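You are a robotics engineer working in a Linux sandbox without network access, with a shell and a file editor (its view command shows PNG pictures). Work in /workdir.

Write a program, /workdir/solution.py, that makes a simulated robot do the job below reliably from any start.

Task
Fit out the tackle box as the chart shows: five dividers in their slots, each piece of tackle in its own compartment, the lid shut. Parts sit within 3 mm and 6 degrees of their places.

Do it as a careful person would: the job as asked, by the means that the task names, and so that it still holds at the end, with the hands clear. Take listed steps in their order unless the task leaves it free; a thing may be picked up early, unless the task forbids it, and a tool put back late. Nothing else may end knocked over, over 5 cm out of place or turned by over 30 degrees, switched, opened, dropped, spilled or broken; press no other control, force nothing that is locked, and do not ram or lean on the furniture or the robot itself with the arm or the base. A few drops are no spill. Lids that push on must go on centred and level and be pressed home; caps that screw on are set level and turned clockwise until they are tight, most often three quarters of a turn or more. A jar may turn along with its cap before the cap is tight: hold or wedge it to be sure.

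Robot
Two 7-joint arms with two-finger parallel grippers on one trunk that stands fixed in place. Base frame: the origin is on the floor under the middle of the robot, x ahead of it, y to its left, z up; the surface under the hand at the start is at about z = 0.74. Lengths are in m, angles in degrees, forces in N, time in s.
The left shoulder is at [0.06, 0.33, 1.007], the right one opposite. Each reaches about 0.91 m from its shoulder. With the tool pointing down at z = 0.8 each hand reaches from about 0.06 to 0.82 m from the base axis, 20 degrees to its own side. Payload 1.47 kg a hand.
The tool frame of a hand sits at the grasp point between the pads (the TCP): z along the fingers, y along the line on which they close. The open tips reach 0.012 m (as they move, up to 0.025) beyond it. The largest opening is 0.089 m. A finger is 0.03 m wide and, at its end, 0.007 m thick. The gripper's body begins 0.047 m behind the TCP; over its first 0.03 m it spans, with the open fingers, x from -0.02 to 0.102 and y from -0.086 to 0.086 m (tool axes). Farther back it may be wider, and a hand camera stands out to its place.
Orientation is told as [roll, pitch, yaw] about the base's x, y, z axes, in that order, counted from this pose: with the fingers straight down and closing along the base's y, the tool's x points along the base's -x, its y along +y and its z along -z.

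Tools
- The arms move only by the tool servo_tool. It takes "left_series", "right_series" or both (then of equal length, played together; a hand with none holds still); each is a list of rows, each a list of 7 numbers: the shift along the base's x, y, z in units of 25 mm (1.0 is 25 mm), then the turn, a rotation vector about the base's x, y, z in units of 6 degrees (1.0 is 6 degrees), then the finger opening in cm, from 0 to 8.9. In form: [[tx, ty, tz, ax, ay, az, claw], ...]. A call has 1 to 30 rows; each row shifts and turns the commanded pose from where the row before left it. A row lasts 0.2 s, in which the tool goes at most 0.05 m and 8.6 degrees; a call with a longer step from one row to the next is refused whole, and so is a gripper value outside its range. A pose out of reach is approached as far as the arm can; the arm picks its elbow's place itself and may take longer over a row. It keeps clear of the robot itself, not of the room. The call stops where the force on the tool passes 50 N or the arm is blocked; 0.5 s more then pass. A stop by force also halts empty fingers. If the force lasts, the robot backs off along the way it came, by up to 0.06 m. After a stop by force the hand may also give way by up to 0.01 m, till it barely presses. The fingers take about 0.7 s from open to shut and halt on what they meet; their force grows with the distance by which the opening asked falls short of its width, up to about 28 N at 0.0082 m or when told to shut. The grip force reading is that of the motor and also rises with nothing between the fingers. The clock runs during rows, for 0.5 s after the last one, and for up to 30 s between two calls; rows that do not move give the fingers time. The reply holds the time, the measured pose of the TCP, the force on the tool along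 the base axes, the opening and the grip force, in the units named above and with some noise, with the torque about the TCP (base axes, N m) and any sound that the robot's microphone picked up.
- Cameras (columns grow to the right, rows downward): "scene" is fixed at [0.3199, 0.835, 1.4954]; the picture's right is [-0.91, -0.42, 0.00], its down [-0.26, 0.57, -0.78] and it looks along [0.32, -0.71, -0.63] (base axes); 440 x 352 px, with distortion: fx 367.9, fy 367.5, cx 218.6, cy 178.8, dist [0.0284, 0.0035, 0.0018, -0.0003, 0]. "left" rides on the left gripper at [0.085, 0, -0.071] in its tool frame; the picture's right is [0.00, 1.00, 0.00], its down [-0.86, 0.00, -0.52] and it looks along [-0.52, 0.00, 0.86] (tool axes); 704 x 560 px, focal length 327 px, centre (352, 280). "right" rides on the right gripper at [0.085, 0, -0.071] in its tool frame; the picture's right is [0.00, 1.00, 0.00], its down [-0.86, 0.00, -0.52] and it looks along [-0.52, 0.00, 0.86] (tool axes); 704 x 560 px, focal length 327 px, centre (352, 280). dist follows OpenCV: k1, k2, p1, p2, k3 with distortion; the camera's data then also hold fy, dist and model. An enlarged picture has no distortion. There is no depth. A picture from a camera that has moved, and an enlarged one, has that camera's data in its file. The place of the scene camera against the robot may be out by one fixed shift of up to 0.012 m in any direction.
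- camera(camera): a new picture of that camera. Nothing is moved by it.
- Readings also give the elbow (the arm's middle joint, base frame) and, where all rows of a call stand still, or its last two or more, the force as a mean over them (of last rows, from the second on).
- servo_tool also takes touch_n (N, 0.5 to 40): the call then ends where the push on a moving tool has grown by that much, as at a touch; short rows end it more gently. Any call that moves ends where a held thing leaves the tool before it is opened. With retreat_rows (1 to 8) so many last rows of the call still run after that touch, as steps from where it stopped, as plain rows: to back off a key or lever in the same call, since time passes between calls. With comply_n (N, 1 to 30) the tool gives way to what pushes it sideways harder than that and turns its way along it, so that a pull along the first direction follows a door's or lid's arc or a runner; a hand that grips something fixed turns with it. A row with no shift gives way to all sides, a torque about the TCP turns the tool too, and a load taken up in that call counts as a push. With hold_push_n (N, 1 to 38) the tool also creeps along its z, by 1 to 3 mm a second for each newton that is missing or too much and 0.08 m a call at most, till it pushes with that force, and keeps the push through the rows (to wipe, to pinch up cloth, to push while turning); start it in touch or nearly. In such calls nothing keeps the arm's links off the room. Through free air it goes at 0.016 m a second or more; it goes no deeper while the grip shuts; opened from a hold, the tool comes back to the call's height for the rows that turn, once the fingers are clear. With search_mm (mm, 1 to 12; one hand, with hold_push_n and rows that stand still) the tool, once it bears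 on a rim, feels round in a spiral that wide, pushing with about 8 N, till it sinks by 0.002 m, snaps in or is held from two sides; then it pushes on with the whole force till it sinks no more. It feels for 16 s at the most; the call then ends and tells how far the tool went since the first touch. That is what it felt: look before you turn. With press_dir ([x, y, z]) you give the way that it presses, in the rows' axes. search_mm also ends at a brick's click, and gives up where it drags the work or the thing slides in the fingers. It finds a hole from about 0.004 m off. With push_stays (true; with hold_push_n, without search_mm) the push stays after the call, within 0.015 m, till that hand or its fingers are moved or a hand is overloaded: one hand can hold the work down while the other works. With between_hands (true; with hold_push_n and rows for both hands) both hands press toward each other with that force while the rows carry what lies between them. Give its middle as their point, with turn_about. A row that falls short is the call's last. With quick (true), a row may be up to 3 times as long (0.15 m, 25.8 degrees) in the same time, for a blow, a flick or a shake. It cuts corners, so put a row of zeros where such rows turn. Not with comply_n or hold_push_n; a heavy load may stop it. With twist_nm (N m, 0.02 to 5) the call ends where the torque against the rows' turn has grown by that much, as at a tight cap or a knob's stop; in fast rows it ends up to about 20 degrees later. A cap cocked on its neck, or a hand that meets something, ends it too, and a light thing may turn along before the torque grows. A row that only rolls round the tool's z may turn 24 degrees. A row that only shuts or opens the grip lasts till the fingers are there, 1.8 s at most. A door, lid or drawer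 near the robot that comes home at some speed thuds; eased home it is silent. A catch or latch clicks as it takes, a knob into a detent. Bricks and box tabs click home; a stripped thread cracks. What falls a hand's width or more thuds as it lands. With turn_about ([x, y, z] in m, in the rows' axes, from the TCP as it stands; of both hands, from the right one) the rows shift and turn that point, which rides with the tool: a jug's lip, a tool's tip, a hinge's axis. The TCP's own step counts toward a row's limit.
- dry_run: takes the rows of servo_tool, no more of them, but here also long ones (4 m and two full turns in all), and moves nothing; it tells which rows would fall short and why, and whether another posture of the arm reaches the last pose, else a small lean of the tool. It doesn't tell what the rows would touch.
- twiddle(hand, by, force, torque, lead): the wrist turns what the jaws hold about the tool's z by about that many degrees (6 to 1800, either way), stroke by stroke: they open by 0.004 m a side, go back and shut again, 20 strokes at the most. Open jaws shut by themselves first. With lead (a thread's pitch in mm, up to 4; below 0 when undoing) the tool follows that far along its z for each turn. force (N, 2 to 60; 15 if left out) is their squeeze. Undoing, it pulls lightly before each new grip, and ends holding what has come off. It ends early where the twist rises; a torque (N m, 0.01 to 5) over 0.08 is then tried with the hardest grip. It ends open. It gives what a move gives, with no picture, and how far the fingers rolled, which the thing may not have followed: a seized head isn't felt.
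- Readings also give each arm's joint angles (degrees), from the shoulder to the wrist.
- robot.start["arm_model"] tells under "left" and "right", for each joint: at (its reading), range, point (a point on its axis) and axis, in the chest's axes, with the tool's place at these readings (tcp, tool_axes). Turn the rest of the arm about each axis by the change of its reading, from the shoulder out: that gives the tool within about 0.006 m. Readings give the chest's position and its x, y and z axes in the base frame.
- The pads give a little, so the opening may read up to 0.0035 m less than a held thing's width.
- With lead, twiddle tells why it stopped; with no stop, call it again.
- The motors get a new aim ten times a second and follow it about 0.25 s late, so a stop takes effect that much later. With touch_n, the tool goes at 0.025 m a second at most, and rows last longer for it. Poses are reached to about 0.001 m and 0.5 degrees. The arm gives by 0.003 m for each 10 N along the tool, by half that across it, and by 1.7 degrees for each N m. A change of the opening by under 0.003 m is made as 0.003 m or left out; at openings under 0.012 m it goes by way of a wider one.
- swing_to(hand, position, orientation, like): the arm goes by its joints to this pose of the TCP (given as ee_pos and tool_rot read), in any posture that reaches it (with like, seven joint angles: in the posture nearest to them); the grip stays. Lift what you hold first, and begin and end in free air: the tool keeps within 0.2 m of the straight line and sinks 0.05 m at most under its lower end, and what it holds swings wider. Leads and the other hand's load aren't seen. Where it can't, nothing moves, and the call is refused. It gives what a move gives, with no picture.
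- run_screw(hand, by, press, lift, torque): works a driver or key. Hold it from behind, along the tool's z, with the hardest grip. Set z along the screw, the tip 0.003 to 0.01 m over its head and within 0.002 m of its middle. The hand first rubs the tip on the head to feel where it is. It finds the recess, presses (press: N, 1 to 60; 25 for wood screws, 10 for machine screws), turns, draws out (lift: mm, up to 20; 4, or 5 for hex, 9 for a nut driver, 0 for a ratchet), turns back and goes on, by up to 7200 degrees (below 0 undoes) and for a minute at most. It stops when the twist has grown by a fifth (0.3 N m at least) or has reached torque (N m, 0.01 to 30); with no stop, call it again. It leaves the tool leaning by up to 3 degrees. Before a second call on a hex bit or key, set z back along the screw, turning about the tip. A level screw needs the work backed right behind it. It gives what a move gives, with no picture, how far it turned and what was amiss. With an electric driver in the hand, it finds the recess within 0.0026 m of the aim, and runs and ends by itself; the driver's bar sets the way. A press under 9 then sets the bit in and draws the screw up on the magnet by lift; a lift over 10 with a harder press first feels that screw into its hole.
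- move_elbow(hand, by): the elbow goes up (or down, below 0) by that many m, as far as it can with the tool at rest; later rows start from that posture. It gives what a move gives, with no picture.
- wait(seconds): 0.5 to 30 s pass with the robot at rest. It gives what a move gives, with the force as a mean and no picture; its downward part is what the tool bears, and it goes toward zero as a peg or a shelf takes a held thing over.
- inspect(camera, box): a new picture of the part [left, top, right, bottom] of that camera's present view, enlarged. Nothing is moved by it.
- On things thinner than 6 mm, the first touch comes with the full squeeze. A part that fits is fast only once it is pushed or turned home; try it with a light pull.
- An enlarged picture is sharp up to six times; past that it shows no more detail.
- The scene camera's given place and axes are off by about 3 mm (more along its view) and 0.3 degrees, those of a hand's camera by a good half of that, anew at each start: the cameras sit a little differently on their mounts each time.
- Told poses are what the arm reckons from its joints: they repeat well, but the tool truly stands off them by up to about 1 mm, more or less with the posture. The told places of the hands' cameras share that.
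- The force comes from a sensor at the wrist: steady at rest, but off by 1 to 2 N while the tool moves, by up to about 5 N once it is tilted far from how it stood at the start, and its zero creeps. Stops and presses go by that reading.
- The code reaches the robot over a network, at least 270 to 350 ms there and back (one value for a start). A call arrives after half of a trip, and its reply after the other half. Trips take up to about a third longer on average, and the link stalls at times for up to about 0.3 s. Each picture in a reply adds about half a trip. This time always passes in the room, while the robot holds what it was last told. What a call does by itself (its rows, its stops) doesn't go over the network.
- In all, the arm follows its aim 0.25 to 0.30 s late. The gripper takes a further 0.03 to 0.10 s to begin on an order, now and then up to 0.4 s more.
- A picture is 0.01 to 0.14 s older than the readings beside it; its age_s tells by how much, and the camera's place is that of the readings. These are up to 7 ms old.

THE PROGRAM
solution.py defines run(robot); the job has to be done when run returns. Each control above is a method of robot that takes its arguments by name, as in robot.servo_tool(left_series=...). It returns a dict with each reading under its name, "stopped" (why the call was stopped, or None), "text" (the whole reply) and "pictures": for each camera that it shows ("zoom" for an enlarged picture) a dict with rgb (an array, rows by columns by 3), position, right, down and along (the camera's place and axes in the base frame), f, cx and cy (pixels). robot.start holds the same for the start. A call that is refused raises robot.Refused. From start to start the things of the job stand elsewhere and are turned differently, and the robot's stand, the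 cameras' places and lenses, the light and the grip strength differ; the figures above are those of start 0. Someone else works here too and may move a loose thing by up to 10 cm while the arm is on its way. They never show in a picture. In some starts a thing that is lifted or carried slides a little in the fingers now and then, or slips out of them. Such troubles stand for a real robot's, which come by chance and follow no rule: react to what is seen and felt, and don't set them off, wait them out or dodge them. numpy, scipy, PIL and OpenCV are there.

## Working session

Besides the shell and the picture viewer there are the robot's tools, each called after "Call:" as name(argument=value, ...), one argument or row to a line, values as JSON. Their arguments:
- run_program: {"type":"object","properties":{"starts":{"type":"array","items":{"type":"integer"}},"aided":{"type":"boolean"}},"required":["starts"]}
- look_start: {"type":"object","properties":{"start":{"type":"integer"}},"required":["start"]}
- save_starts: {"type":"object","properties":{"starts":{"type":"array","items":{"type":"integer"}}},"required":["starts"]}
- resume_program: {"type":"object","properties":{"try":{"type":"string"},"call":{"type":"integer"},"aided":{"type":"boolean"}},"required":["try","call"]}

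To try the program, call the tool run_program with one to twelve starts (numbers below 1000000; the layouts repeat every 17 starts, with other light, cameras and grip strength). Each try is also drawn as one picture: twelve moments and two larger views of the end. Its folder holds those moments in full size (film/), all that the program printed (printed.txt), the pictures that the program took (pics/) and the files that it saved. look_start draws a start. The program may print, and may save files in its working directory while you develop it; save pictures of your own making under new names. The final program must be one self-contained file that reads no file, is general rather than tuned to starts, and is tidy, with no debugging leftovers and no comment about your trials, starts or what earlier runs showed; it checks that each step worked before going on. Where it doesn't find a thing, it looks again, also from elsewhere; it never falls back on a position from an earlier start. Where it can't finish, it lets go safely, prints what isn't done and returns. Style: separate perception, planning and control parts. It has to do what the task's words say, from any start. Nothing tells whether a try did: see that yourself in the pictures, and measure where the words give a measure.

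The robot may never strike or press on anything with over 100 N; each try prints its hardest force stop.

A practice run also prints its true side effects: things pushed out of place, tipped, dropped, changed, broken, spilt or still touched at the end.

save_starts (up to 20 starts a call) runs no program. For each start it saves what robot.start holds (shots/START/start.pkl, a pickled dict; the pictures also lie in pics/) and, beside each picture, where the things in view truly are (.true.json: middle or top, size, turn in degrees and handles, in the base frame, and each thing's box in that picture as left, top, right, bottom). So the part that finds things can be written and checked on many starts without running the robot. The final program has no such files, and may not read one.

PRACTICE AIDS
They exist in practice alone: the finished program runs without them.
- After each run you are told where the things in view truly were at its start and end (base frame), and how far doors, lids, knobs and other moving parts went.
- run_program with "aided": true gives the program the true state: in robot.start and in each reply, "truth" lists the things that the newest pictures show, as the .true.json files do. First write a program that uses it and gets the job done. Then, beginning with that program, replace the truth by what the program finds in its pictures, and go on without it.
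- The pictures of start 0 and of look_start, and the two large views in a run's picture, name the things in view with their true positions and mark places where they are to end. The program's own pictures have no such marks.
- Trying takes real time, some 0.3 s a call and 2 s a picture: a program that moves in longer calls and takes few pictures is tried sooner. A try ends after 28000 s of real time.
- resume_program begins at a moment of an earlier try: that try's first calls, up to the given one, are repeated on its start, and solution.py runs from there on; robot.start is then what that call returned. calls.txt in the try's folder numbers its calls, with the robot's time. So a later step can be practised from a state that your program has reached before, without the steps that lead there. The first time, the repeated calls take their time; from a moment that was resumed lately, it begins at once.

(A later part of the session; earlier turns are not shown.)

```bash
cd /workdir && cat src/m_control.py
```

```text
# ======================================================================================================================
# Control
# ======================================================================================================================

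ROW_SHIFT, ROW_TURN, MAX_ROWS = 0.025, 6.0, 30
HOME_JOINTS = [-20.0, -30.0, 0.0, 139.0, 0.0, 71.0, -160.0]


class Setback(Exception):
    """A step that didn't work out; the job goes on from what is seen next."""


class Lost(Setback):
    """A thing that was looked for everywhere."""


class Rig:
    """The robot with its latest readings and its two hands."""

    def __init__(self, robot):
        self.robot = robot
        self.readings = dict(robot.start)
        self.hands = self.left, self.right = Hand(self, "left"), Hand(self, "right")

    def call(self, control, **arguments):
        try:
            reply = getattr(self.robot, control)(**arguments)
        except self.robot.Refused as refusal:
            raise Setback(f"{control} was refused: {refusal}") from refusal
        if control != "dry_run":
            self.readings.update(reply)
        return reply


class Hand:
    """One arm with its gripper and camera."""

    def __init__(self, rig, side):
        self.rig, self.side = rig, side
        self.sign = 1 if side == "left" else -1
        self.reach = Reach.of(rig.readings, side)
        self.first_picture = rig.readings["pictures"].get(side) or self.picture()
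        self.white = np.ones(3, np.float32)
        self.mount_error = Pose()
        self.asked_gap = WIDE_OPEN
        self.load = None

    def reading(self, name):
        return self.rig.readings[f"{self.side}_{name}"]

    @property
    def other(self):
        return self.rig.right if self is self.rig.left else self.rig.left

    @property
    def pose(self):
        angles = Rotation.from_euler("xyz", self.reading("tool_rot"), degrees=True)
        return Pose(np.array(self.reading("ee_pos"), float), angles.as_matrix() @ FINGERS_DOWN)

    @property
    def gap(self):
        return float(self.reading("finger_gap"))

    @property
    def blocks(self):
        return hand_blocks(self.pose, self.gap)

    @property
    def wound_yaw(self):
        """The tool's yaw, counted on through full turns as the last joint counts it."""
        expected = heading(self.pose.p - self.reading("elbow")) + self.sign * (180 + self.reading("joint angles")[6])
        return expected + wrap(lean_and_yaw(self.pose.R)[1] - expected)

    def picture(self):
        return self.rig.call("camera", camera=self.side)["pictures"][self.side]

    def look(self, at=None, zoom=1.0):
        """A new view; with a zoom, of the part of the picture round a point."""
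        if at is None:
            picture = self.picture()
        else:
            size = np.array(self.first_picture["rgb"].shape[1::-1])
            local = (self.pose @ CAMERA).local(at)
            middle = local[:2] / local[2] * self.first_picture["f"] + size / 2
            corner = np.clip(middle - size / zoom / 2, 0, size - size / zoom)
            box = [int(value) for value in (*corner, *(corner + size / zoom))]
            picture = self.rig.call("inspect", camera=self.side, box=box)["pictures"]["zoom"]
        return View(picture, self.side, self.mount_error, self.white, self.blocks + self.other.blocks)

    def rows(self, poses, gaps):
        return [[*map(float, (end.p - start.p) / ROW_SHIFT), *map(float, turn_vector(end.R @ start.R.T) / ROW_TURN),
                 100 * float(min(gap, WIDE_OPEN))] for start, end, gap in zip([self.pose, *poses], poses, gaps)]

    def play(self, poses, gaps, **options):
        """Goes through the poses, one a row; gives why it was stopped, or None."""
        for first in range(0, len(poses), MAX_ROWS):
            rows = self.rows(poses[first:first + MAX_ROWS], gaps[first:first + MAX_ROWS])
            self.asked_gap = rows[-1][-1] / 100
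            reply = self.rig.call("servo_tool", **{f"{self.side}_series": rows}, **options)
            if reply["stopped"] or self.pose.apart(poses[first + len(rows) - 1])[0] > 0.008:
                return reply["stopped"] or "the arm fell short"
        return None

    def move(self, *goals, gap=None, step=0.04, **options):
        poses = self.reach.sweep(self.pose, self.wound_yaw, goals, step, min(7.5, step * 400))
        return self.play(poses, [self.asked_gap if gap is None else gap] * len(poses), **options)

    def grip(self, gap):
        self.play([self.pose], [gap])

    def can_reach(self, *goals):
        poses = self.reach.sweep(self.pose, self.wound_yaw, goals, 0.3, 60.0)
        reply = self.rig.call("dry_run", **{f"{self.side}_series": self.rows(poses, [self.asked_gap] * len(poses))})
        return "fall short" not in reply["text"]

    def holds(self, width):
        """Whether the shut fingers have stopped on a thing of about that width."""
        return max(0.6 * width - 0.002, 0.0012) < self.gap < width + 0.006

    def check_load(self):
        if self.load is not None and not self.holds(self.load.width):
            raise Setback(f"the {self.load.kind.name} slipped out")


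class Mover:
    """Takes the hands from place to place round what stands on the table."""

    def __init__(self, rig, scene):
        self.rig, self.scene = rig, scene

    def route(self, hand, goal, gap):
        obstacles = self.scene.obstacles() + [block.grown(0.015) for block in hand.other.blocks]
        return plan_route(hand.reach, hand.pose, hand.wound_yaw, goal, max(gap, hand.gap), obstacles, hand.load)

    def travel(self, hand, goal, gap=None):
        """Takes a hand to a goal; if it doesn't get there, again with its partner parked, then from a new posture."""
        gap = hand.asked_gap if gap is None else gap
        self.make_room(hand, goal)
        for number in range(3):
            route = self.route(hand, goal, gap)
            stopped = hand.move(*route, gap=gap) if route else "it has no free way"
            hand.check_load()
            shift, angle = hand.pose.apart(goal)
            if shift < 0.004 and angle < 3:
                return
            if number == 0 and hand.other.load is None:
                self.park(hand.other)
            elif number == 1 and route:
                self.park(hand, afresh=True)
        raise Setback(f"the {hand.side} hand didn't arrive: {stopped}")

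    def travel_to_any(self, hand, goals, gap):
        """Goes to the first of the goals that the arm can reach, and gives its number."""
        for afresh, (number, goal) in product((False, True), enumerate(goals)):
            if afresh and number == 0:
                self.park(hand, afresh)
            self.make_room(hand, goal)
            route = self.route(hand, goal, gap)
            if route and hand.can_reach(*route):
                self.travel(hand, goal, gap)
                return number
        raise Setback(f"the {hand.side} hand can't get where it should")

    @staticmethod
    def is_in_the_way(other, hand, goal):
        """Whether the other hand, at a pose, would hinder a hand at its goal."""
        return (hand.sign * (other.p[1] - goal.p[1]) > -0.08
                or hand_clearance(goal, WIDE_OPEN, hand_blocks(other, WIDE_OPEN), 0.06) < 0.05)

    def make_room(self, hand, goal):
        if hand.other.load is None and self.is_in_the_way(hand.other.pose, hand, goal):
            self.park(hand.other)

    @staticmethod
    def home(hand):
        return tool_pose([0.36, 0.46 * hand.sign, 1.0], 40 * hand.sign)

    def is_parked(self, hand):
        return hand.pose.apart(self.home(hand))[0] < 0.02

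    def park(self, hand, afresh=False):
        """Takes a hand to its side of the robot; afresh, or if its joints don't let it get there, in a new posture."""
        home = self.home(hand)
        if not self.is_parked(hand):
            hand.move(*(self.route(hand, home, hand.asked_gap) or [hand.pose.raised(0.1), home]))
        if not self.is_parked(hand):
            hand.move(hand.pose.at_height(max(hand.pose.p[2], home.p[2])))
        if (afresh or not self.is_parked(hand)) and hand.pose.p[2] > home.p[2] - 0.1:
            self.rig.call("swing_to", hand=hand.side, position=home.p.tolist(), like=HOME_JOINTS,
                          orientation=[0.0, 0.0, float(lean_and_yaw(home.R)[1])])

    def unwind(self, hand):
        """Brings the elbow back over the arm's line, from which it drifts until the shoulder's joint is at its end."""
        if abs(hand.reading("joint angles")[2]) > 55:
            self.park(hand, afresh=True)

    def is_posted(self, hand, bearings):
        return any(hand.pose.apart(post)[0] < 0.04 for post in watch_posts(self.scene.box, hand.sign, bearings))

    def post(self, hand, bearings):
        """Brings a hand to where its camera watches the box."""
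        if not self.is_posted(hand, bearings):
            self.travel_to_any(hand, watch_posts(self.scene.box, hand.sign, bearings), WIDE_OPEN)

    def stand_by(self, hand, goal, bearings):
        """Has the other hand watch the box, or park if it would hinder this hand's way to a goal there."""
        posts = watch_posts(self.scene.box, hand.other.sign, bearings)
        if posts and not self.is_in_the_way(posts[0], hand, goal):
            self.post(hand.other, bearings)
        else:
            self.park(hand.other)
```

```bash
cd /workdir && cat src/n_scout.py && cat src/l_moves.py
```

```text
class Scout:
    """Moves the cameras about and keeps the scene up to date with what they show."""

    def __init__(self, mover):
        self.mover, self.rig, self.scene = mover, mover.rig, mover.scene
        self.offset = Pose()

    def views_from(self, hand, poses):
        """A view from each of the poses that the hand gets to."""
        for pose in poses:
            try:
                self.mover.travel(hand, hand.reach.within(pose), WIDE_OPEN)
            except Setback:
                continue
            yield hand.look()

    def close_views(self, hand, where, apart_from=None):
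        """Views from near by of the point that where() gives, each from another side than the one before."""
        scene, taken = self.scene, []
        while True:
            point, obstacles = where(), scene.obstacles(apart_from)
            options = [(view[0] + abs(wrap(yaw - hand.wound_yaw)) / 60 + 3 * (yaw in taken), yaw, view[1])
                       for yaw in range(0, 360, 45) if not taken or abs(wrap(yaw - taken[-1])) > 80
                       for view in [close_view(hand.reach, point, yaw, obstacles)] if view]
            options.sort(key=lambda option: option[0])
            taken.append(options[self.mover.travel_to_any(hand, [option[2] for option in options], WIDE_OPEN)][1])
            yield self.check_box(hand)[0] if scene.is_over_box(point, 0.06) else hand.look()

    def hands_for(self, point):
        """The hands, the one that is better placed for a point first."""
        return sorted(self.rig.hands, key=lambda hand: np.linalg.norm(point - hand.reach.shoulder)
                      + 0.4 * min(np.linalg.norm(point - hand.pose.p), 0.4))

    # ---- Box and chart

    def balance_colours(self):
        for hand in self.rig.hands:
            self.mover.park(hand)
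            hand.white = white_point(hand.picture())

    def find_box(self):
        for hand in self.rig.hands:
            self.mover.park(hand.other)
            places = ((0.45, 0.06), (0.35, 0.0), (0.55, 0.1), (0.45, 0.3))
            for view in self.views_from(hand, (tool_pose([x, y * hand.sign, 1.05]) for x, y in places)):
                box = find_box(view)
                if box is not None:
                    self.scene.move_box(box)
                    return
        raise Setback("the box wasn't found")

    def calibrate(self, hand):
        """Learns how the hand's camera sits on its mount, from views of the box at several turns of the wrist."""
        self.mover.park(hand.other)
        for height in (0.17, 0.2, 0.15):
            over = self.scene.box.apply([-0.04, 0.04 * hand.sign, height])
            poses = [tool_pose(over, yaw * hand.sign, pitch) for yaw, pitch in ((0, 0), (60, 10), (130, 0))]
            views = list(self.views_from(hand, poses))
            boxes = [follow_box(view, self.scene.box) for view in views]
            if len(views) == len(poses) and all(box is not None and box.apart(boxes[0])[0] < 0.015 for box in boxes):
                error, box = calibrate_mount(views, boxes)
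                if rims_agree(views, box):
                    hand.mount_error = error
                    self.scene.move_box(box)
                    return
            self.scene.move_box(next((box for box in boxes[::-1] if box is not None), self.scene.box))
        raise Setback(f"the {hand.side} camera couldn't be set against the box")

    def chart_views(self, hand, side):
        """Views toward the back of the table on one side; where a drawing shows, one aimed right at it follows."""
        self.mover.park(hand.other)
        x, y = self.scene.box.p[:2]
        poses = (tool_pose([max(x - back, 0.38), y + aside * side, 1.02], yaw * side, pitch)
                 for back, aside, yaw, pitch in ((0.1, 0.29, 5, -49), (0.15, 0.36, -8, -42), (0.05, 0.24, 18, -54),
                                                 (0.1, 0.29, 40, -45), (0.15, 0.1, -10, -45)))
        for view in self.views_from(hand, poses):
            yield view
            aims = [view.camera.p + view.rays(corners.mean(0)) for corners in drawing_corners(view)]
            yield from self.views_from(hand, (camera_pose(view.camera.p, aim, 16.0) for aim in aims[:1]))

    def read_chart(self):
        charts = (read_chart(view) for across, hand in product((1, -1), self.rig.hands)
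                  for view in self.chart_views(hand, across * hand.sign))
        self.scene.chart = next(filter(None, charts), None)
        if self.scene.chart is None:
            raise Setback("the chart couldn't be read")

    def check_box(self, hand):
        """Takes the box's pose from a view of this hand, as it stands; gives the view and that pose, if it shows."""
        view = hand.look()
        box = follow_box(view, self.scene.box)
        if box is not None:
            self.scene.move_box(box)
        return view, box

    def watch(self, hand, point=None, zoom=1.0):
        """Views of the box, or of a point over it, from a hand and from its partner, in terms of the first one's arm.

        The arms reckon their places slightly differently; the box, which both cameras see, ties them together.
        """
        far_view, far_box = self.check_box(hand.other)
        view, box = self.check_box(hand)
        if box is None and far_box is None:
            raise Setback("the box is out of sight")
        if box is not None and far_box is not None and box.apart(far_box)[0] < 0.008:
            offset = box @ far_box.inverse()
            self.offset = offset if hand is self.rig.left else offset.inverse()
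        offset = self.offset if hand is self.rig.left else self.offset.inverse()
        if box is None:
            self.scene.move_box(offset @ far_box)
        if point is not None:
            far_view = hand.other.look(point, zoom)
        far_view.camera = offset @ far_view.camera
        return [far_view, view]

    def views_of_box(self, place):
        """Two close views of a place, given in the box's frame, taken while the box stood still."""
        scene = self.scene
        for hand in self.hands_for(scene.box.apply(place)):
            views, box = [], scene.box
            try:
                for view in islice(self.close_views(hand, lambda: scene.box.apply(place)), 4):
                    views, box = [*(views if scene.box.apart(box)[0] < 0.005 else []), view], scene.box
                    if len(views) == 2:
                        return views
            except Setback:
                continue
        raise Setback("the box couldn't be looked into")

    def check_slot(self, slot, views=None):
        """Notes whether a divider sits in a slot, from the views if they show it, else from close ones."""
        scene = self.scene
        scene.seated.discard(slot)
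        if (views and is_seated(views, divider_seat(scene.box, *slot), scene.screens())
                or is_seated(self.views_of_box([lane_x(slot[0]), slot_y(slot[1]), 0.0]),
                             divider_seat(scene.box, *slot), scene.screens())):
            scene.seated.add(slot)
            scene.things = [thing for thing in scene.things if not scene.is_seated(thing)]

    def review_box(self):
        """Goes over all that should be in the box, and looks closer at whatever isn't plainly there."""
        scene = self.scene
        views, box = self.views_of_box([0, 0, 0.02]), scene.box
        doubted = [thing for thing in scene.things if scene.is_over_box(thing.pose.p)
                   and not sight_in_place(views, thing, scene.screens(thing))]
        for slot in scene.chart.slots:
            self.check_slot(slot, views if scene.box.apart(box)[0] < 0.004 else None)
        for thing in doubted:
            if thing in scene.things:
                self.inspect(thing)

    def look_at_lid(self):
        for hand in self.rig.hands:
            self.mover.post(hand, (60, 72, 50, 85, 90, 75))
        views = [self.check_box(hand)[0] for hand in self.rig.hands]
        angle = lid_angle(views, self.scene.box)
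        if angle is None:
            raise Setback("the lid's tab isn't in sight")
        self.scene.lid = angle

    # ---- Loose things

    def survey(self, hand, kinds, wide=False):
        """Looks over the hand's side of the table for things of these kinds, and for the boards."""
        scene, turn_out = self.scene, 25 * hand.sign
        places = [(0.36, 0.14, 0), (0.36, 0.40, 0), (0.6, 0.40, 0), (0.58, 0.2, 0), (0.62, 0.28, -15)]
        if wide:
            places = [(0.3, 0.02, 0), (0.5, 0.0, 0), (0.6, 0.12, -20), (0.45, 0.28, 0), (0.66, 0.42, -15),
                      (0.45, 0.55, 0), (0.28, 0.3, 10)]
            turn_out = 60 * hand.sign
        views = list(self.views_from(hand, (tool_pose([x, y * hand.sign, 1.0], turn_out * (1 - abs(pitch) / 20), pitch)
                                            for x, y, pitch in places)))
        if not views:
            raise Setback(f"the {hand.side} hand couldn't look over the table")
        scene.board = find_board(views, BOARD, scene.board, scene.screens())
        scene.move_rack(find_board(views, RACK, scene.rack, scene.screens()))
        scene.bare[hand.side] = bare_table(views)
        for kind in kinds:
            self.note_things(views, kind)

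    def note_things(self, views, kind):
        """Brings the loose things of a kind up to date with the views."""
        scene = self.scene
        found = [replace(thing, views=()) for thing in search_thing(views, kind, scene.screens())]
        if kind is DIVIDER and scene.rack:
            racked = [sight_racked(views, scene.rack, place, scene.screens()) for place in rack_places(scene.rack)]
            found = [replace(thing, views=thing.views[-1:]) for thing in racked] + found
        found = [thing for thing in found if thing.match > 0.55 and not scene.is_seated(thing)
                 and not any(is_part_of(thing, other) for other in scene.things)]
        known = [thing for thing in scene.things_of(kind) if not is_gone(views, thing, scene.screens())]
        count = DIVIDER_COUNT - len(scene.seated) if kind is DIVIDER else 1
        scene.things = [thing for thing in scene.things if thing.kind is not kind] + distinct(found + known)[:count]

    def find(self, kind):
        """A close sighting of the next thing of a kind, looked for over ever more of the table and in the box."""
        scene = self.scene
        hands = self.rig.hands if kind is DIVIDER else self.rig.hands[::-1]
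        if scene.stale:
            self.survey(hands[0], [kind] if kind is DIVIDER else [one for one in TACKLE if not scene.is_packed(one)])
            scene.stale = False
        searches = [partial(self.survey, hand, [kind], wide) for wide in (False, True) for hand in hands]
        searches.insert(1, lambda: self.note_things(self.views_of_box([0, 0, 0.02]), kind))
        while searches or scene.things_of(kind):
            thing = min(scene.things_of(kind), key=lambda one: (one.match > 0, one.pose.apart(scene.box)[0]),
                        default=None)
            if thing is None:
                searches.pop(0)()
            elif thing.views or self.inspect(thing):
                return thing
        raise Lost(f"the {kind.name} wasn't found")

    def inspect(self, thing):
        """Sights a thing closely from two sides, and tells whether it did; else forgets the thing."""
        for hand in self.hands_for(thing.pose.p):
            try:
                if self.sight_closely(hand, thing):
                    return True
                break
            except Setback:
                continue
        self.scene.things.remove(thing)
        return False

    def sight_closely(self, hand, thing):
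        scene, views, box = self.scene, [], self.scene.box
        for view in islice(self.close_views(hand, lambda: thing.pose.p, thing), 4):
            views, box = [*(views[-1:] if scene.box.apart(box)[0] < 0.005 else []), view], scene.box
            seen = sight_again(views, thing, scene.things, scene.screens(thing))
            if seen is None and len(views) > 1:
                views = views[-1:]
                seen = sight_again(views, thing, scene.things, scene.screens(thing))
            if seen is None:
                continue
            shift = seen.pose.apart(thing.pose)[0]
            scene.stale |= thing.match > 0 and shift > 0.025
            if len(views) > 1 and shift < 0.04:
                thing.adopt(self.come_to_rest(views, seen, scene.screens(thing)))
                return True
            thing.pose = seen.pose
        return False

    def follow_boards(self, views):
        scene = self.scene
        scene.board = follow_board(views, BOARD, scene.board, scene.screens())
        scene.move_rack(follow_board(views, RACK, scene.rack, scene.screens()))

    def come_to_rest(self, views, seen, screens):
        """A sighting, refined by what the thing stands in or lies on."""
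        scene = self.scene
        self.follow_boards(views)
        for place in rack_places(scene.rack) if seen.kind is DIVIDER and scene.rack else ():
            if place.apart(seen.pose)[0] < 0.018:
                racked = sight_racked(views, scene.rack, place, scene.screens())
                if racked.match > seen.match - 0.12:
                    return racked
        standing = seen.kind is TUB and scene.is_over_box(seen.pose.p) and stand_tub(views, seen, screens)
        if standing:
            return standing
        lying = (seen.kind is SPOOL and settle_spool(views, seen, scene.spool_rests(seen.pose.p), screens)
                 or settle(views, seen, scene.levels(seen), screens))
        return sharpened(views, lying, screens) if scene.is_on_box_floor(lying) else lying

    def confirm(self, hand, thing):
        """Refines a sighting by a view from where the hand stands; tells whether the thing is still just there."""
        scene, expected = self.scene, thing.pose
        view = self.check_box(hand)[0] if scene.is_over_box(expected.p) else hand.look()
        if scene.is_racked(thing):
            self.follow_boards([view])
            shows = sight_racked([view], scene.rack, thing.pose, scene.screens()).match > 0.45
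        else:
            shows = sight_in_place([view], thing, scene.screens(thing))
            if shows:
                unmoved = shows.pose.apart(expected)[0] < 0.0035
                views = [earlier for earlier in thing.views[-2:] if unmoved and earlier.side == hand.side]
                thing.adopt(fit_lying([*views, view], thing.kind, thing.pose, scene.screens(thing)))
        if not shows:
            thing.views = ()
        return bool(shows) and thing.pose.apart(expected)[0] < 0.012

    def in_hand(self, hand):
        """Measures the box, and how the load sits between the fingers; tells whether the load showed clearly."""
        load, tool = hand.load, hand.pose
        views = self.watch(hand, (tool @ load.pose).p, 3.0 if load.kind is DIVIDER else 2.0)
        seen = sight_held(views, load.kind, tool @ load.pose, tool.R, self.scene.screens())
        held = tool.inverse() @ seen.pose
        hand.load = Load(load.kind, held, hand.gap) if load.kind is DIVIDER else load.slid(held, hand.gap)
        return seen.match > 0.5


def is_alike(tool, other):
    shift, angle = tool.apart(other)
    return shift < 0.012 and angle < 12


def hover_pose(tool, load, height):
    """The tool pose raised until both its fingers and its load are that high over the rim."""
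    lowest = min(load.points(tool)[:, 2].min(), finger_points(tool, load.width)[:, 2].min())
    return tool.raised(max(RIM_Z + height - lowest, 0.002))


def straight_entry(release, load):
    """Tool poses that lower a piece of tackle. Once the fingers are inside, they give up the margin at their side."""
    length = np.linalg.norm(release.shift)
    back = release.shift * min(length, 0.0012) / max(length, 1e-6)
    return [hover_pose(release.tool, load, 0.004), release.tool.raised(0.004), release.tool.shifted(-back)]


def tilted_entry(seated, load, box):
    """Tool poses that lead a divider into its slot.

    It fits its lane too closely to go straight in. One corner dips in first, well clear of the front wall, and is
    brought up against that wall; then the divider is turned upright and goes down.
    """
    divider, back, hinge = seated @ load.pose, box.R[:, 0], box.R[:, 1]
    corner = divider.p - DIVIDER.half[0] * back - DIVIDER.half[2] * UP

    def pose(inward, height, tilt):
        return seated.turned_about(corner, -tilt * hinge).shifted(inward * back + (box.p[2] + height - corner[2]) * UP)

    stages = [pose(0.0018, 0.005, 8), pose(0.0018, -0.003, 8), pose(-0.0009, -0.0035, 8), pose(-0.0012, -0.004, 0),
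              pose(-0.0005, -0.009, 0)]
    return [stage for stage in stages for _ in range(2)] + [seated.shifted(-0.0005 * back)]


def slide_between(start, end, count=5):
    """Poses that lead from one pose to another by a straight shift and a steady turn."""
    angle = turn_vector(end.R @ start.R.T)
    return [start.turned(angle * part).shifted((end.p - start.p) * part) for part in np.linspace(0, 1, count)]


def crest_of(thing):
    """The middle of a thing's top."""
    points = thing.pose.apply(thing.kind.points)
    top = points[:, 2].max()
    return np.array([*points[points[:, 2] > top - 0.001, :2].mean(0), top])


def open_places(reach, thing, scene):
    """Costs and poses near by to which a thing can be drawn; those in which it can be gripped are the cheap ones.

    A long thing rolls when it is drawn sideways, so it is rather turned or drawn nearly along its length.
    """
    kind, pose, box = thing.kind, thing.pose, scene.box
    near, is_long = nearby(scene.obstacles(thing), pose.p, 0.3), kind.form == "long"
    ways = (20, -20, 160, -160, 0, 180, 90, -90) if is_long else range(0, 360, 45)
    goals = [(150 * length + 8 * (is_long and abs(way) == 90), pose.shifted(length * spin(pose.yaw + way)[:, 0]))
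             for way, length in product(ways, (0.012, 0.025, 0.04))]
    if scene.is_over_box(pose.p):
        aligned = pose.turned(UP * wrap(box.yaw + 90 - pose.yaw, 180)) if is_long else pose
        inward = -wrap(box.local(pose.p)[0], LANE_PITCH)
        goals += [(150 * abs(along), aligned.shifted(box.R @ [inward, along, 0]))
                  for along in (0, -0.005, 0.005, -0.012, 0.012)]
    else:
        goals = [goal for goal in goals if scene.room(np.array([2 * goal[1].p - pose.p]))[0] > 0.01]
        goals += [(abs(angle) / 15, pose.turned_about(crest_of(thing), UP * angle))
                  for angle in (-18, 18, -35, 35) if is_long]
    heights = pose.apply(kind.rough_skin)[:, 2]
    upper = kind.rough_skin[heights > heights.min() + 0.002]
    margin = min(clearance(pose.apply(upper), near), 0) - 0.001
    good = 0
    for cost, goal in sorted(goals, key=lambda goal: goal[0]):
        if good < 6 and (goal.apart(pose)[0] > 0.003 or goal.apart(pose)[1] > 5) and all(
                is_clear(step.apply(upper), near, margin) for step in slide_between(pose, goal)):
            ease = next(plan_grasps(reach, Sighting(kind, goal), near), None)
            good += ease is not None
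            yield min(cost + ease[0], 24) if ease else 32 - cost, goal


def plan_drags(reach, thing, goals, obstacles):
    """The ways, best first, to draw a thing to one of the goals with the shut fingers pressed on its top.

    Each is the goal and the tool's poses on the way.
    """
    crest, near, presses = crest_of(thing), nearby(obstacles, thing.pose.p, 0.3), []
    is_long = thing.kind.form == "long"
    for yaw, pitch, roll in product(range(0, 360, 45), (0, -15, 15, -30, 30), (0, -15, 15)):
        tool = tool_pose(crest, yaw + is_long * thing.pose.yaw, pitch, roll)
        tips = finger_points(tool, 0.0)
        tool = tool.shifted(crest - tips[tips[:, 2] < tips[:, 2].min() + 0.0005].mean(0))
        askew = 2 * abs(np.sin(np.radians(yaw))) + 20 * is_long * abs(tool.R[:, 2] @ thing.pose.R[:, 1])
        cost = reach.strain(tool.raised(0.02)) + 2 * lean_cost(tool.R[2, 2]) + askew
        presses += [(cost + 300 * abs(aside), tool.shifted(aside * tool.R[:, 0]))
                    for aside in ((0,) if pitch else (0, -0.005, 0.005, -0.01, 0.01))]

    def work_out(tool, goal):
        way = [step @ thing.pose.inverse() @ tool for step in slide_between(thing.pose, goal)]
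        if all(is_clear(finger_points(pose, 0.0), near, 0.0005) and is_clear(body_points(pose, 0.0), near, 0.006)
               for pose in [*way, tool.raised(0.012), tool.raised(0.03)]):
            return 0.0, (goal, way)
        return None

    options = [(press[0] + cost, press[1], goal) for press, (cost, goal) in product(presses, goals)]
    return (result for _, result in in_order(options, work_out))


def plan_box_draw(reach, box):
    """Tool poses for shut fingers that hook behind the box's front wall and draw it near; none if it is near enough."""
    excess = np.linalg.norm((box.p - reach.shoulder)[:2]) - BOX_REACH
    if excess < 0:
        return []
    hook = tool_pose(box.apply([lane_x(0), 0, tip_reach(0.0) - 0.009]), box.yaw - 90 * reach.sign)
    return [hook, hook.shifted(-(0.016 + min(excess + 0.025, 0.07)) * box.R[:, 0])]


def fork_pose(box, angle, lean, side_lean, yaw, gap, offset):
    """The tool pose with the lid's tab between the fingers, offset from their middle toward the far finger.

    The fingers close across the hinge. They lean forward, toward the box, and sideways about their closing line. The
    more squarely they point at the lid, the farther they have to reach past the tab to get behind it.
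    """
    axes = box.R @ turn([0, -lean, 0]) @ turn([side_lean, 0, 0]) @ spin(yaw) @ FINGERS_DOWN
    far, forward = box.R @ turn([0, -lean, 0]) @ [1, 0, 0], box.R @ turn([0, -lean, 0]) @ -UP
    tips = np.array([[side * 0.015, 0, tip_reach(gap)] for side in (-1, 1)]) @ axes.T
    leading = tips[np.argmax(tips @ forward)] * min(abs(side_lean) / 20, 0.6) + tips.mean(0) * max(
        1 - abs(side_lean) / 20, 0.4)
    depth = np.interp(angle, (15, 60), (0.009, 0.013)) + np.interp(angle + lean, (130, 145, 155), (0, 0.005, 0.012))
    depth -= ((tips - leading) @ forward).max()
    tab = lid_frame(box, angle).apply([-TAB_END, 0, 0.0015])
    return Pose(tab + depth * forward - offset * far - leading, axes)


def plan_lid_ways(reach, box, angle):
    """Costs and lists of (tool pose, opening) that lead the lid from an angle to shut.

    The far finger draws the lid past the upright; from there on it rests on the near finger.
    """
    angles = [angle, *np.arange(angle, 12, -2.5), *np.arange(12, -2.5, -1.5)]
    for first, last, side, yaw in product((10, 20, 30), (55, 42), (0, 15, 30), (-90, 90)):
        way = []
        for number, now in enumerate(angles):
            lean = np.interp(now, (10, 80, 110), (last, max(first - 10, 15), first))
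            gap = np.interp(now, (88, 118), (0.018, 0.085 if first > 15 else 0.06))
            offset = np.interp(now, (66, 76), (-1, 1)) * (gap / 2 - 0.003) - (0.01 if number == 0 else 0)
            way.append((fork_pose(box, now, lean, -side * reach.sign, yaw, gap, offset), gap))
        if hand_clearance(*way[0], lid_blocks(box, angle)) > 0.003:
            strain = max(reach.strain(pose) for pose, _ in way[::5])
            if strain < np.inf:
                yield strain + (first / 10) ** 2 + side / 6 + (55 - last) / 6, way
```

```bash
cd /workdir && cat src/k_scene.py
```

```text
@dataclass
class Scene:
    """What is known of the table at present. It is stale once something is found to have been moved."""
    box: Pose = None
    lid: float = LID_OPEN
    chart: Chart = None
    board: Pose = None
    rack: Pose = None
    things: list = field(default_factory=list)
    seated: set = field(default_factory=set)
    bare: dict = field(default_factory=dict)
    stale: bool = False

    def move_box(self, box):
        """Takes a new pose of the box; what lies in it goes along."""
        box = box.at_height(RIM_Z)
        for thing in self.things:
            if self.is_over_box(thing.pose.p):
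                thing.pose = box @ self.box.inverse() @ thing.pose
        self.box = box

    def move_rack(self, rack):
        """Takes a new pose of the rack; what stands in it goes along."""
        for thing in filter(self.is_racked, self.things):
            thing.pose = rack @ self.rack.inverse() @ thing.pose
        self.rack = rack

    def things_of(self, kind):
        return [thing for thing in self.things if thing.kind is kind]

    def is_over_box(self, point, margin=0.0):
        return (np.abs(self.box.local(point)[:2]) < BOX_HALF + margin).all()

    def is_on_box_floor(self, thing):
        return (self.is_over_box(thing.pose.p) and thing.pose.apply(thing.kind.points)[:, 2].min() < FLOOR_Z + 0.002
                and flattened(thing.kind, thing.pose).apart(thing.pose)[1] < 5)

    def is_racked(self, thing):
        return thing.kind is DIVIDER and self.rack is not None and any(
            thing.pose.apart(place)[0] < 0.008 and thing.pose.apart(place)[1] < 1 for place in rack_places(self.rack))

    def is_seated(self, thing):
        return thing.kind is DIVIDER and any(thing.pose.apart(divider_seat(self.box, *slot))[0] < 0.012
                                             for slot in self.seated)

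    def is_packed(self, kind):
        return any(thing.match > 0 and lies_in(thing, self.box, self.chart.compartments[kind])
                   for thing in self.things_of(kind))

    def levels(self, thing):
        """The heights on which a thing may lie where it is."""
        def over(board, kind, margin):
            points = board.local(thing.pose.apply(thing.kind.rough_skin))
            return (np.abs(points[:, :2]) < kind.half[:2] + margin).all(1)

        if self.is_over_box(thing.pose.p):
            return (FLOOR_Z,) if thing.pose.p[2] < RIM_Z - 0.008 else (FLOOR_Z, RIM_Z)
        edge = -0.008 if thing.kind is DIVIDER else 0.005
        if self.rack is None or over(self.rack, RACK, edge).any():
            return TABLE_Z, BOARD_Z, BOARD_Z + RAIL_HEIGHT
        if self.board and over(self.board, BOARD, 0.0).all():
            return (BOARD_Z,)
        return (TABLE_Z, BOARD_Z) if self.board is None or over(self.board, BOARD, edge).any() else (TABLE_Z,)

    def spool_rests(self, point):
        """The poses in which the spool can lie with its middle over a point: flat, or leaning on the board's edge."""
        if self.is_over_box(point):
            return [SPOOL.resting(Pose(point), FLOOR_Z)]
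        outward = np.ones(3)
        if self.board:
            local = self.board.local(point) * [1, 1, 0]
            outward = self.board.R @ (local - np.clip(local, -BOARD.half, BOARD.half))
        gap = np.linalg.norm(outward)
        leaning = spin(heading(outward)) @ turn([0, np.interp(gap, (0, 0.005, 0.018, 0.022), (38, 33, 19, 17)), 0])
        return [SPOOL.resting(Pose(point, axes), level) for axes, level, can_be in (
            (np.eye(3), BOARD_Z, gap < 0.003), (leaning, TABLE_Z, 0 < gap < 0.025), (np.eye(3), TABLE_Z, gap > 0.019))
            if can_be]

    def room(self, points):
        """How far round each of the points the table is bare."""
        cells = ((points[:, :2] - WORK_AREA[0]) / PLAN_CELL).T
        return np.max([np.zeros(len(points))]
                      + [ndimage.map_coordinates(plan, cells, order=0) for plan in self.bare.values()], 0)

    def boards(self):
        return (board_blocks(self.board) if self.board else []) + (rack_blocks(self.rack) if self.rack else [])

    def screens(self, thing=None):
        """What may hide a thing from a camera."""
        if self.box is None:
            return []
        blocks = wall_blocks(self.box) + lid_blocks(self.box, self.lid) + ([self.chart.block] if self.chart else [])
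        blocks += [Block(divider_seat(self.box, *slot), DIVIDER.half) for slot in self.seated]
        if thing is not None:
            blocks += [Block(other.pose, DIVIDER.half) for other in self.things_of(DIVIDER) if other is not thing]
            points = thing.pose.apply(thing.kind.rough_skin)
            blocks += [block for block in nearby(self.boards(), thing.pose.p, 0.04)
                       if block.corners()[:, 2].max() > min(points[:, 2].max(), BOARD_Z + RAIL_HEIGHT - 0.0005)
                       and is_clear(points, [block], -0.002)]
        return blocks

    def obstacles(self, apart_from=None):
        return ([TABLE] + self.screens() + ([floor_block(self.box), *rib_blocks(self.box)] if self.box else [])
                + self.boards() + [thing for thing in self.things if thing is not apart_from])


def lies_in(thing, box, cell):
    """Whether a thing lies down in a compartment."""
    points = box.local(thing.pose.apply(thing.kind.points)) - cell.middle
    return (np.abs(points[:, :2]) < cell.half + 0.005).all() and points[:, 2].max() < -0.001


def faces_right(thing, box, cell):
    """Whether a thing is turned roughly as the chart shows it."""
    if thing.kind.form == "long":
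        return abs(wrap(thing.pose.yaw - box.yaw - 90 * cell.head)) < 45
    return thing.kind is not TUB or thing.pose.R[2, 2] > 0.7


def neat_pose(thing, box, cell):
    """The thing's pose, slid to the middle of a compartment and turned along its lane."""
    pose = thing.pose.shifted((box.apply(cell.middle) - thing.pose.p) * [1, 1, 0])
    return pose.turned(UP * wrap(box.yaw + 90 - pose.yaw, 180)) if thing.kind.form == "long" else pose


# ---- Ways and viewpoints ---------------------------------------------------------------------------------------------

def plan_route(reach, start, yaw, goal, gap, obstacles, load):
    """Poses to pass through to a goal, with the hand and its load clear of the obstacles; None if there are none."""
    def room(pose):
        free = hand_clearance(pose, gap, obstacles, 0.02)
        return free if load is None else clearance(load.points(pose), obstacles, free)

    def routes():
        yield [goal]
        for height, drawn_in in product((0.8, 0.85, 0.9, 0.98), (0.02, 0.1, 0.2)):
            height = max(height, min(start.p[2], goal.p[2]))
            yield [*(reach.within(pose.at_height(max(pose.p[2], height)), drawn_in) for pose in (start, goal)), goal]

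    if room(goal) < 0:
        return None
    wanted, best = min(room(start), room(goal)) - 0.003, (0.0, None)
    for route in routes():
        least = np.inf
        for pose in reach.sweep(start, yaw, route, 0.02, 12.0):
            least = min(least, room(pose), 0.02 + reach.spare(pose))
            if least < min(best[0], wanted):
                break
        if least >= wanted:
            return route
        if least > best[0]:
            best = (least, route)
    return best[1]


def camera_pose(position, target, above=8.0):
    """The tool pose that has its camera at a position, looking over a target so that the fingers don't hide it."""
    sight = np.asarray(target) - position
    pitch = angle_between(CAMERA.R[:, 2], UP) - angle_between(sight, -UP) - above
    return Pose(np.array(position, float), tool_pose(position, heading(sight), pitch).R) @ Pose(-CAMERA.p)


def close_view(reach, point, yaw, obstacles):
    """The cost and the tool pose of the best view of a point from near by, with a yaw near the given one; or None."""
    options = []
    for offset, pitch, roll in product((-15, 0, 15), (0, -15, 15, -30), (0, -15, 15)):
        tool = tool_pose(point, yaw + offset, pitch, roll) @ Pose(np.array([0, 0, -0.1]))
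        options.append((reach.strain(tool) + lean_cost(tool.R[2, 2]) + abs(offset) / 10, tool))
    for cost, tool in sorted(options, key=lambda option: option[0]):
        camera = (tool @ CAMERA).p
        if (cost < np.inf and hand_clearance(tool, WIDE_OPEN, obstacles) > 0.02
                and all(block.entry(camera, point - camera) > 0.8 for block in obstacles if isinstance(block, Block))):
            return cost, tool
    return None


def watch_posts(box, sign, bearings):
    """Tool poses at one side of the box, from which the camera sees what is held over it."""
    return [camera_pose(box.apply(spin(-sign * bearing) @ [-0.35, 0, 0.15]), box.p) for bearing in bearings]


# ---- Taking hold and letting go --------------------------------------------------------------------------------------

@dataclass(frozen=True, eq=False)
class Load:
    """A thing between the fingers: its pose in the tool frame and the opening that it leaves them."""
    kind: Kind
    pose: Pose
    width: float

    @property
    def opening(self):
        """An opening that just frees it."""
        return self.width + (0.008 if self.kind is DIVIDER else 0.0022)

    def slid(self, pose, width):
        """The load at another pose between the fingers, which keep it in their middle."""
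        return Load(self.kind, pose.shifted([0, self.pose.p[1] - pose.p[1], 0]), width)

    def points(self, tool):
        return (tool @ self.pose).apply(self.kind.rough_skin)


@dataclass(frozen=True, eq=False)
class Grasp:
    """A tool pose round a thing, the load that it makes, and the opening to come with."""
    tool: Pose
    load: Load
    opening: float

    @property
    def way_in(self):
        return most_downward(self.tool.R[:, 1])


@dataclass(frozen=True, eq=False)
class Rest:
    """A pose in which a thing may be left, from which heights it may be let go, and how far along x it may be off."""
    pose: Pose
    cost: float
    drops: tuple
    leeway: float = 0.0


@dataclass(frozen=True, eq=False)
class Release:
    """Where to let go of a thing for a rest; it is then above that rest by the drop and beside it by the shift."""
    rest: Rest
    tool: Pose
    drop: float
    shift: np.ndarray


COST_LIMIT = 52.0
BOX_REACH = 0.672  # From a shoulder to the middle of a box whose back lane and lid the hand can still get at.
GENTLE_DROP, SNUG_DROP = 0.012, 0.0095
TURNING_HOLDS = (Hold(0.0055), Hold(0.0055, 0.009, 0, 1), Hold(0.0055, -0.009, 0, 1))
PLAYS = ((0.0045, 9), (0.007, 5), (0.012, 2), (0.018, 0))  # By how much open fingers clear a thing, and its cost.
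PAD = grid(np.linspace(-PAD_HALF, PAD_HALF, 61), [0.0], np.linspace(-0.012, 0, 13))


def most_downward(closing):
    return unit(closing * closing[2] - UP)


def closing_lines(thing):
    """The directions along which the fingers may close on a thing, each with the pose to go by and the holds."""
    kind, pose = thing.kind, thing.pose
    if kind.form == "plate":
        by_edges = tuple(Hold(0.0013, place, 0, 2) for place in (-0.01, 0.01, 0.0))
        lines = [(pose.R[:, 1], kind.holds)] if abs(pose.R[2, 1]) < 0.8 else []
        lines += [(line, by_edges) for line in pose.R.T[::2] if abs(line[2]) < 0.55 and abs(pose.R[2, 1]) > 0.3]
        return [(sign * line, pose, holds) for line, holds in lines for sign in (-1, 1)]
    axis = pose.R[:, 0 if kind.form == "long" else 2]
    upright = abs(axis[2]) > 0.7
    level = unit(cross(axis, [0, 1, 0] if upright else UP))
    lines = [turn(axis * angle) @ level for angle in range(0, 360, 15 if upright else 10)]
    if kind.form == "long":
        return [(line, pose, kind.holds) for line in lines if abs(line[2]) < 0.55]
    stands = axis[2] > 0.7 or (upright and kind is SPOOL)

    def rolled(line):
        return Pose(pose.p, np.column_stack([cross(line, axis), line, axis]))

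    by_ends = [(sign * axis, rolled(level), (Hold(0.004, 0, 0, 3),)) for sign in (-1, 1) if abs(axis[2]) < 0.4]
    return by_ends + [(line, rolled(line), kind.holds if stands else TURNING_HOLDS)
                      for line in lines if abs(line[2]) < 0.55]


def tips_at(pose, axes, hold):
    """The tool's axes at the middle between the finger tips, placed for a hold on a thing."""
    line, pad = axes[:, 1], PAD @ axes.T
    along, down = min(pose.R.T, key=lambda axis: abs(axis[2]) + 5 * abs(axis @ line)), most_downward(line)
    if hold.side:
        corner = PAD_HALF * axes[:, 0] * -np.sign(hold.side * along @ axes[:, 0])
        return Pose(pose.p + hold.place * along - corner + hold.bite / (axes[:, 2] @ down) * axes[:, 2], axes)
    depth = pad @ down
    chord = (pad @ along)[depth > depth.max() - 0.003]
    middle = (chord.max() + chord.min()) / 2
    return Pose(pose.p + (hold.place - middle) * along + (hold.bite - depth.max()) * down, axes)


def grasp_at(kind, pose, tips, hold, obstacles):
    """The cost of the best grasp with the finger tips about as given, and that grasp; None where there's no room."""
    skin, down = tips.local(pose.apply(kind.skin)), most_downward(tips.R[:, 1])
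    between = skin[(np.abs(skin[:, 0]) <= PAD_HALF) & (skin[:, 2] <= 0), 1]
    if len(between) < 4:
        return None
    width, thin = np.ptp(between), kind is DIVIDER and hold not in kind.holds
    asides = (0,) if hold.side or thin else (0, -0.004, 0.004, -0.008, 0.008)
    shorts = (0, 0.0015, 0.003)[:2 if hold.side else 3] if hold.bite > 0.005 and kind is not SINKER else (0,)
    near, margin = nearby(obstacles, tips.p, 0.07), 0.0001 if thin else 0.0012

    def has_room(tool, play):
        return all(is_clear(finger_points(tool.shifted(-back * down), width + 1.15 * play), near,
                            margin / 2 if 0 < play < 0.005 else margin) for back in (0, 0.015))

    options = []
    for aside, short in product(asides, shorts):
        cost = abs(aside) * 300 + short * 1500
        tool = tips.shifted(tips.R @ [aside, 0, -tip_reach(width)] - short * down)
        if all(cost < option[0] for option in options) and has_room(tool, 0.0):
            plays = takewhile(lambda way: has_room(tool, way[0]), PLAYS)
            options += [(cost + extra, play, tool) for play, extra in plays]
    if not options:
        return None
    cost, play, tool = min(options, key=lambda option: option[0])
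    room = min(clearance(body_points(tool.shifted(-back * down), gap), obstacles, 0.015)
               for back, gap in ((0, width + play), (0.065, max(width + play, 0.05))))
    grasp = Grasp(tool, Load(kind, tool.inverse() @ pose, width), width + play)
    return (cost + 300 * (0.015 - room), grasp) if room > 0.005 else None


def release_at(reach, load, rest, obstacles, give=0.0):
    """The cost of letting go as near to a rest as the hand has room for, and that release; None where it has none.

    The fingers' margin is less by the give.
    """
    lowest = rest.pose @ load.pose.inverse()
    if reach.strain(lowest.raised(0.04)) == np.inf:
        return None
    near, options = nearby(obstacles, lowest.p, 0.06), []
    margins = ((load.width, 0.0004),) if load.kind in SNUG else ((load.width, 0.001), (load.opening, 0.0005))

    def fits(tool):
        return (all(is_clear(finger_points(tool.raised(up), gap), near, margin - give)
                    for up, (gap, margin) in product((0, 0.008, 0.016), margins))
                and is_clear(body_points(tool, load.opening), obstacles, 0.004))

    for slide in (0, 0.0015, -0.0015, 0.003, -0.003, 0.0038, 0.005, -0.005, 0.007):
        shift, cost = slide * unit(rest.pose.R[:, 0] * [1, 1, 0] + 1e-9), (slide / 0.002) ** 2
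        if abs(slide) > rest.leeway or any(cost >= option[0] for option in options):
            continue
        if fits(lowest.shifted(shift).raised(rest.drops[1])):
            drop = next(drop for drop in (*np.arange(*rest.drops, 0.0015), rest.drops[1])
                        if fits(lowest.shifted(shift).raised(drop)))
            options.append((cost + (drop / 0.004) ** 2, Release(rest, lowest.shifted(shift).raised(drop), drop, shift)))
    if not options:
        return None
    cost, release = min(options, key=lambda option: option[0])
    room = clearance(body_points(release.tool, load.opening), obstacles, 0.01)
    cost += reach.strain(release.tool.raised(0.03)) + 300 * (0.01 - room)
    return (cost, release) if cost < np.inf else None


def in_order(options, work_out, patience=25):
    """Yields (cost, result), cheap ones first; work_out gives an option's further cost and its result, or None."""
    ready = []
    for number, (cost, *option) in enumerate(sorted(options, key=lambda option: option[0])):
        while ready and (ready[0][0] <= cost or len(ready) >= patience):
            yield heapq.heappop(ready)[::2]
        worked = work_out(*option) if cost < COST_LIMIT else None
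        if worked:
            heapq.heappush(ready, (cost + worked[0], number, worked[1]))
    yield from (entry[::2] for entry in sorted(ready))


def plan_releases(reach, load, rests, obstacles):
    """The ways, best first, to leave a load in one of the rests; those that are a tight fit come last."""
    options = [(rest.cost + lean_cost(rest.pose.R[2] @ load.pose.R[2]), rest) for rest in rests]
    for give in (0.0, 0.0005):
        yield from in_order(options, partial(release_at, reach, load, obstacles=obstacles, give=give))


def approaches(reach, thing):
    """The ways to come at a thing: each one's cost, the thing's pose to go by, the finger tips' pose and the hold."""
    pitches = (0, -8, 8, -16, 16, -24, 24, -34, 34, -45, 45, -52, 52)
    for (line, pose, holds), pitch in product(closing_lines(thing), pitches):
        along = turn(line * pitch) @ most_downward(line)
        for hold in holds:
            tips = tips_at(pose, np.column_stack([cross(line, along), line, along]), hold)
            cost = reach.strain(tips.shifted(0.03 * UP - 0.025 * along)) + lean_cost(along[2]) + 18 * line[2] ** 2
            if cost < COST_LIMIT:
                yield cost + hold.cost, pose, tips, hold


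def plan_grasps(reach, thing, obstacles):
    """The easy grasps of a thing by each of its holds, best first, wherever it is to go."""
    ways = sorted(approaches(reach, thing), key=lambda way: way[0])
    options = [way for hold in {way[3] for way in ways} for way in islice((one for one in ways if one[3] == hold), 8)]
    return in_order(options, lambda *approach: grasp_at(thing.kind, *approach, obstacles))


def plan_transfers(reach, thing, rests, obstacles):
    """The pairs of a grasp and a release, best first, that bring a thing to one of the rests."""
    near, options = nearby(obstacles, thing.pose.p, 0.3), []
    ups, rest_costs = np.reshape([rest.pose.R[2] for rest in rests], (-1, 3)), [rest.cost for rest in rests]
    for cost, pose, tips, hold in approaches(reach, thing):
        costs = cost + lean_cost(ups @ pose.R.T @ tips.R[:, 2]) + rest_costs
        options += [(costs[index], (pose, tips, hold), rests[index]) for index in np.flatnonzero(costs < COST_LIMIT)]

    @lru_cache(maxsize=None)
    def grasp_for(approach):
        return grasp_at(thing.kind, *approach, near)

    def work_out(approach, rest):
        grasp = grasp_for(approach)
        release = grasp and release_at(reach, grasp[1].load, rest, obstacles)
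        return release and (grasp[0] + release[0], (grasp[1], release[1]))

    return in_order(options, work_out)


def compartment_rests(box, cell, kind, rough=False):
    """The ways to lie in a compartment as the chart shows it; if rough, any way up and let go from the rim's height."""
    if kind.form == "long":
        turns = [(0.15 * abs(roll) + (pitch / 4) ** 2,
                  spin(90 * cell.head) @ turn([0, kind.pitch + pitch, 0]) @ turn([roll, 0, 0]))
                 for roll, pitch in product((0, -7, 7, -18, 18) if rough else (0, -7, 7), (0, -7, 7))]
    else:
        sides = (0, 180) if kind is SPOOL else range(0, 360, 90) if rough else (0,)
        turns = [(3 * (roll != pitch), spin(yaw) @ turn([roll, pitch, 0]) @ turn([0, side, 0]))
                 for yaw, side in product(range(0, 360, 90), sides)
                 for roll, pitch in ((0, 0), (7, 0), (-7, 0), (0, 7), (0, -7))]
    leeway = cell.half[1] - kind.half[0] - 0.0015 if kind.form == "long" else 0.0
    drops = (SNUG_DROP if kind in SNUG else 0.0, 0.034 if rough else GENTLE_DROP)
    return [Rest(kind.resting(box @ Pose(cell.middle, axes), FLOOR_Z + 0.0005), cost, drops, leeway)
            for cost, axes in turns]


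def slot_rests(box, lane, slot):
    return [Rest(divider_seat(box, lane, slot) @ Pose(R=turn([over, 0, 0]) @ spin(yaw)), 0.0, (0.0, GENTLE_DROP))
            for over, yaw in product((0, 180), (0, 180))]


def table_turns(scene, kind, start, righting):
    """The costs and the orientations, in the box's axes, of the ways in which a thing may be set on the table.

    One move turns a thing over by a quarter at most. When righting, it has to end upright or more so than it starts;
    a squat thing that is left on the edge of its base drops onto that base.
    """
    if kind.form == "long":
        head = 90 * scene.chart.compartments[kind].head
        return [(abs(yaw) / 20 + (pitch / 6) ** 2 + abs(roll) / 6,
                 spin(head + yaw) @ turn([0, kind.pitch + pitch, 0]) @ turn([roll, 0, 0]))
                for yaw, pitch, roll in product((0, -45, 45, -90, 90, 180), (0, -12, 12), (0, -12, 12))]
    sides = [*range(0, 360, 90), *((-28, -14, 14, 28) if righting and kind in (TUB, SINKER) else ())]
    tilts = [turn([0, side, 0]) @ spin(90 * (kind is DIVIDER)) for side in sides]
    upright = abs if kind in (SPOOL, DIVIDER) else float
    return [(abs(wrap(yaw, 180)) / (45 if abs(tilt[2, 2]) < 0.5 else 180)
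             + min(2, 4 * np.sqrt(1 - upright(tilt[2, 2]))) * (1 if abs(tilt[2, 2]) < 0.5 else 3), spin(yaw) @ tilt)
            for tilt, yaw in product(tilts, range(0, 360, 30))
            if not righting or upright(tilt[2, 2]) > min(upright(start.R[2, 2]) + 0.5, 0.85)]


def table_rests(scene, kind, start, apart_from=None, righting=False):
    """Rests on bare parts of the table, preferably in front of the box, where both hands can get at a thing."""
    obstacles, ideal = scene.obstacles(apart_from)[1:], scene.box.apply([-BOX_HALF[0] - 0.045, 0, -BOX_HEIGHT])
    spots = np.pad(grid(*(np.arange(low, high, 0.01) for low, high in WORK_AREA.T)), ((0, 0), (0, 1)))
    spots = spots[scene.room(spots) > 0.03] + TABLE_Z * UP
    costs = (np.linalg.norm(spots - ideal, axis=1) + 0.4 * np.linalg.norm(spots - start.p, axis=1)
             - 2 * np.minimum(scene.room(spots), 0.055))
    chosen = []
    for spot in spots[np.argsort(costs)]:
        if (len(chosen) < 4 and all(np.linalg.norm(spot - other) > 0.07 for other in chosen)
                and is_clear(spot + UP * np.array([[0.005], [0.06], [0.12]]), obstacles, 0.04)):
            chosen.append(spot)
    rests = [Rest(kind.resting(Pose(spot, scene.box.R @ axes), TABLE_Z), cost + 1.5 * number,
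                  (0.0, 0.0 if kind is DIVIDER and abs(axes[2, 1]) < 0.5 else 0.006))
             for (number, spot), (cost, axes) in product(enumerate(chosen), table_turns(scene, kind, start, righting))]
    return [rest for rest in rests for points in [rest.pose.apply(kind.rough_skin)]
            if scene.room(points).min() > 0.015 and is_clear(points, obstacles, 0.02)]
```

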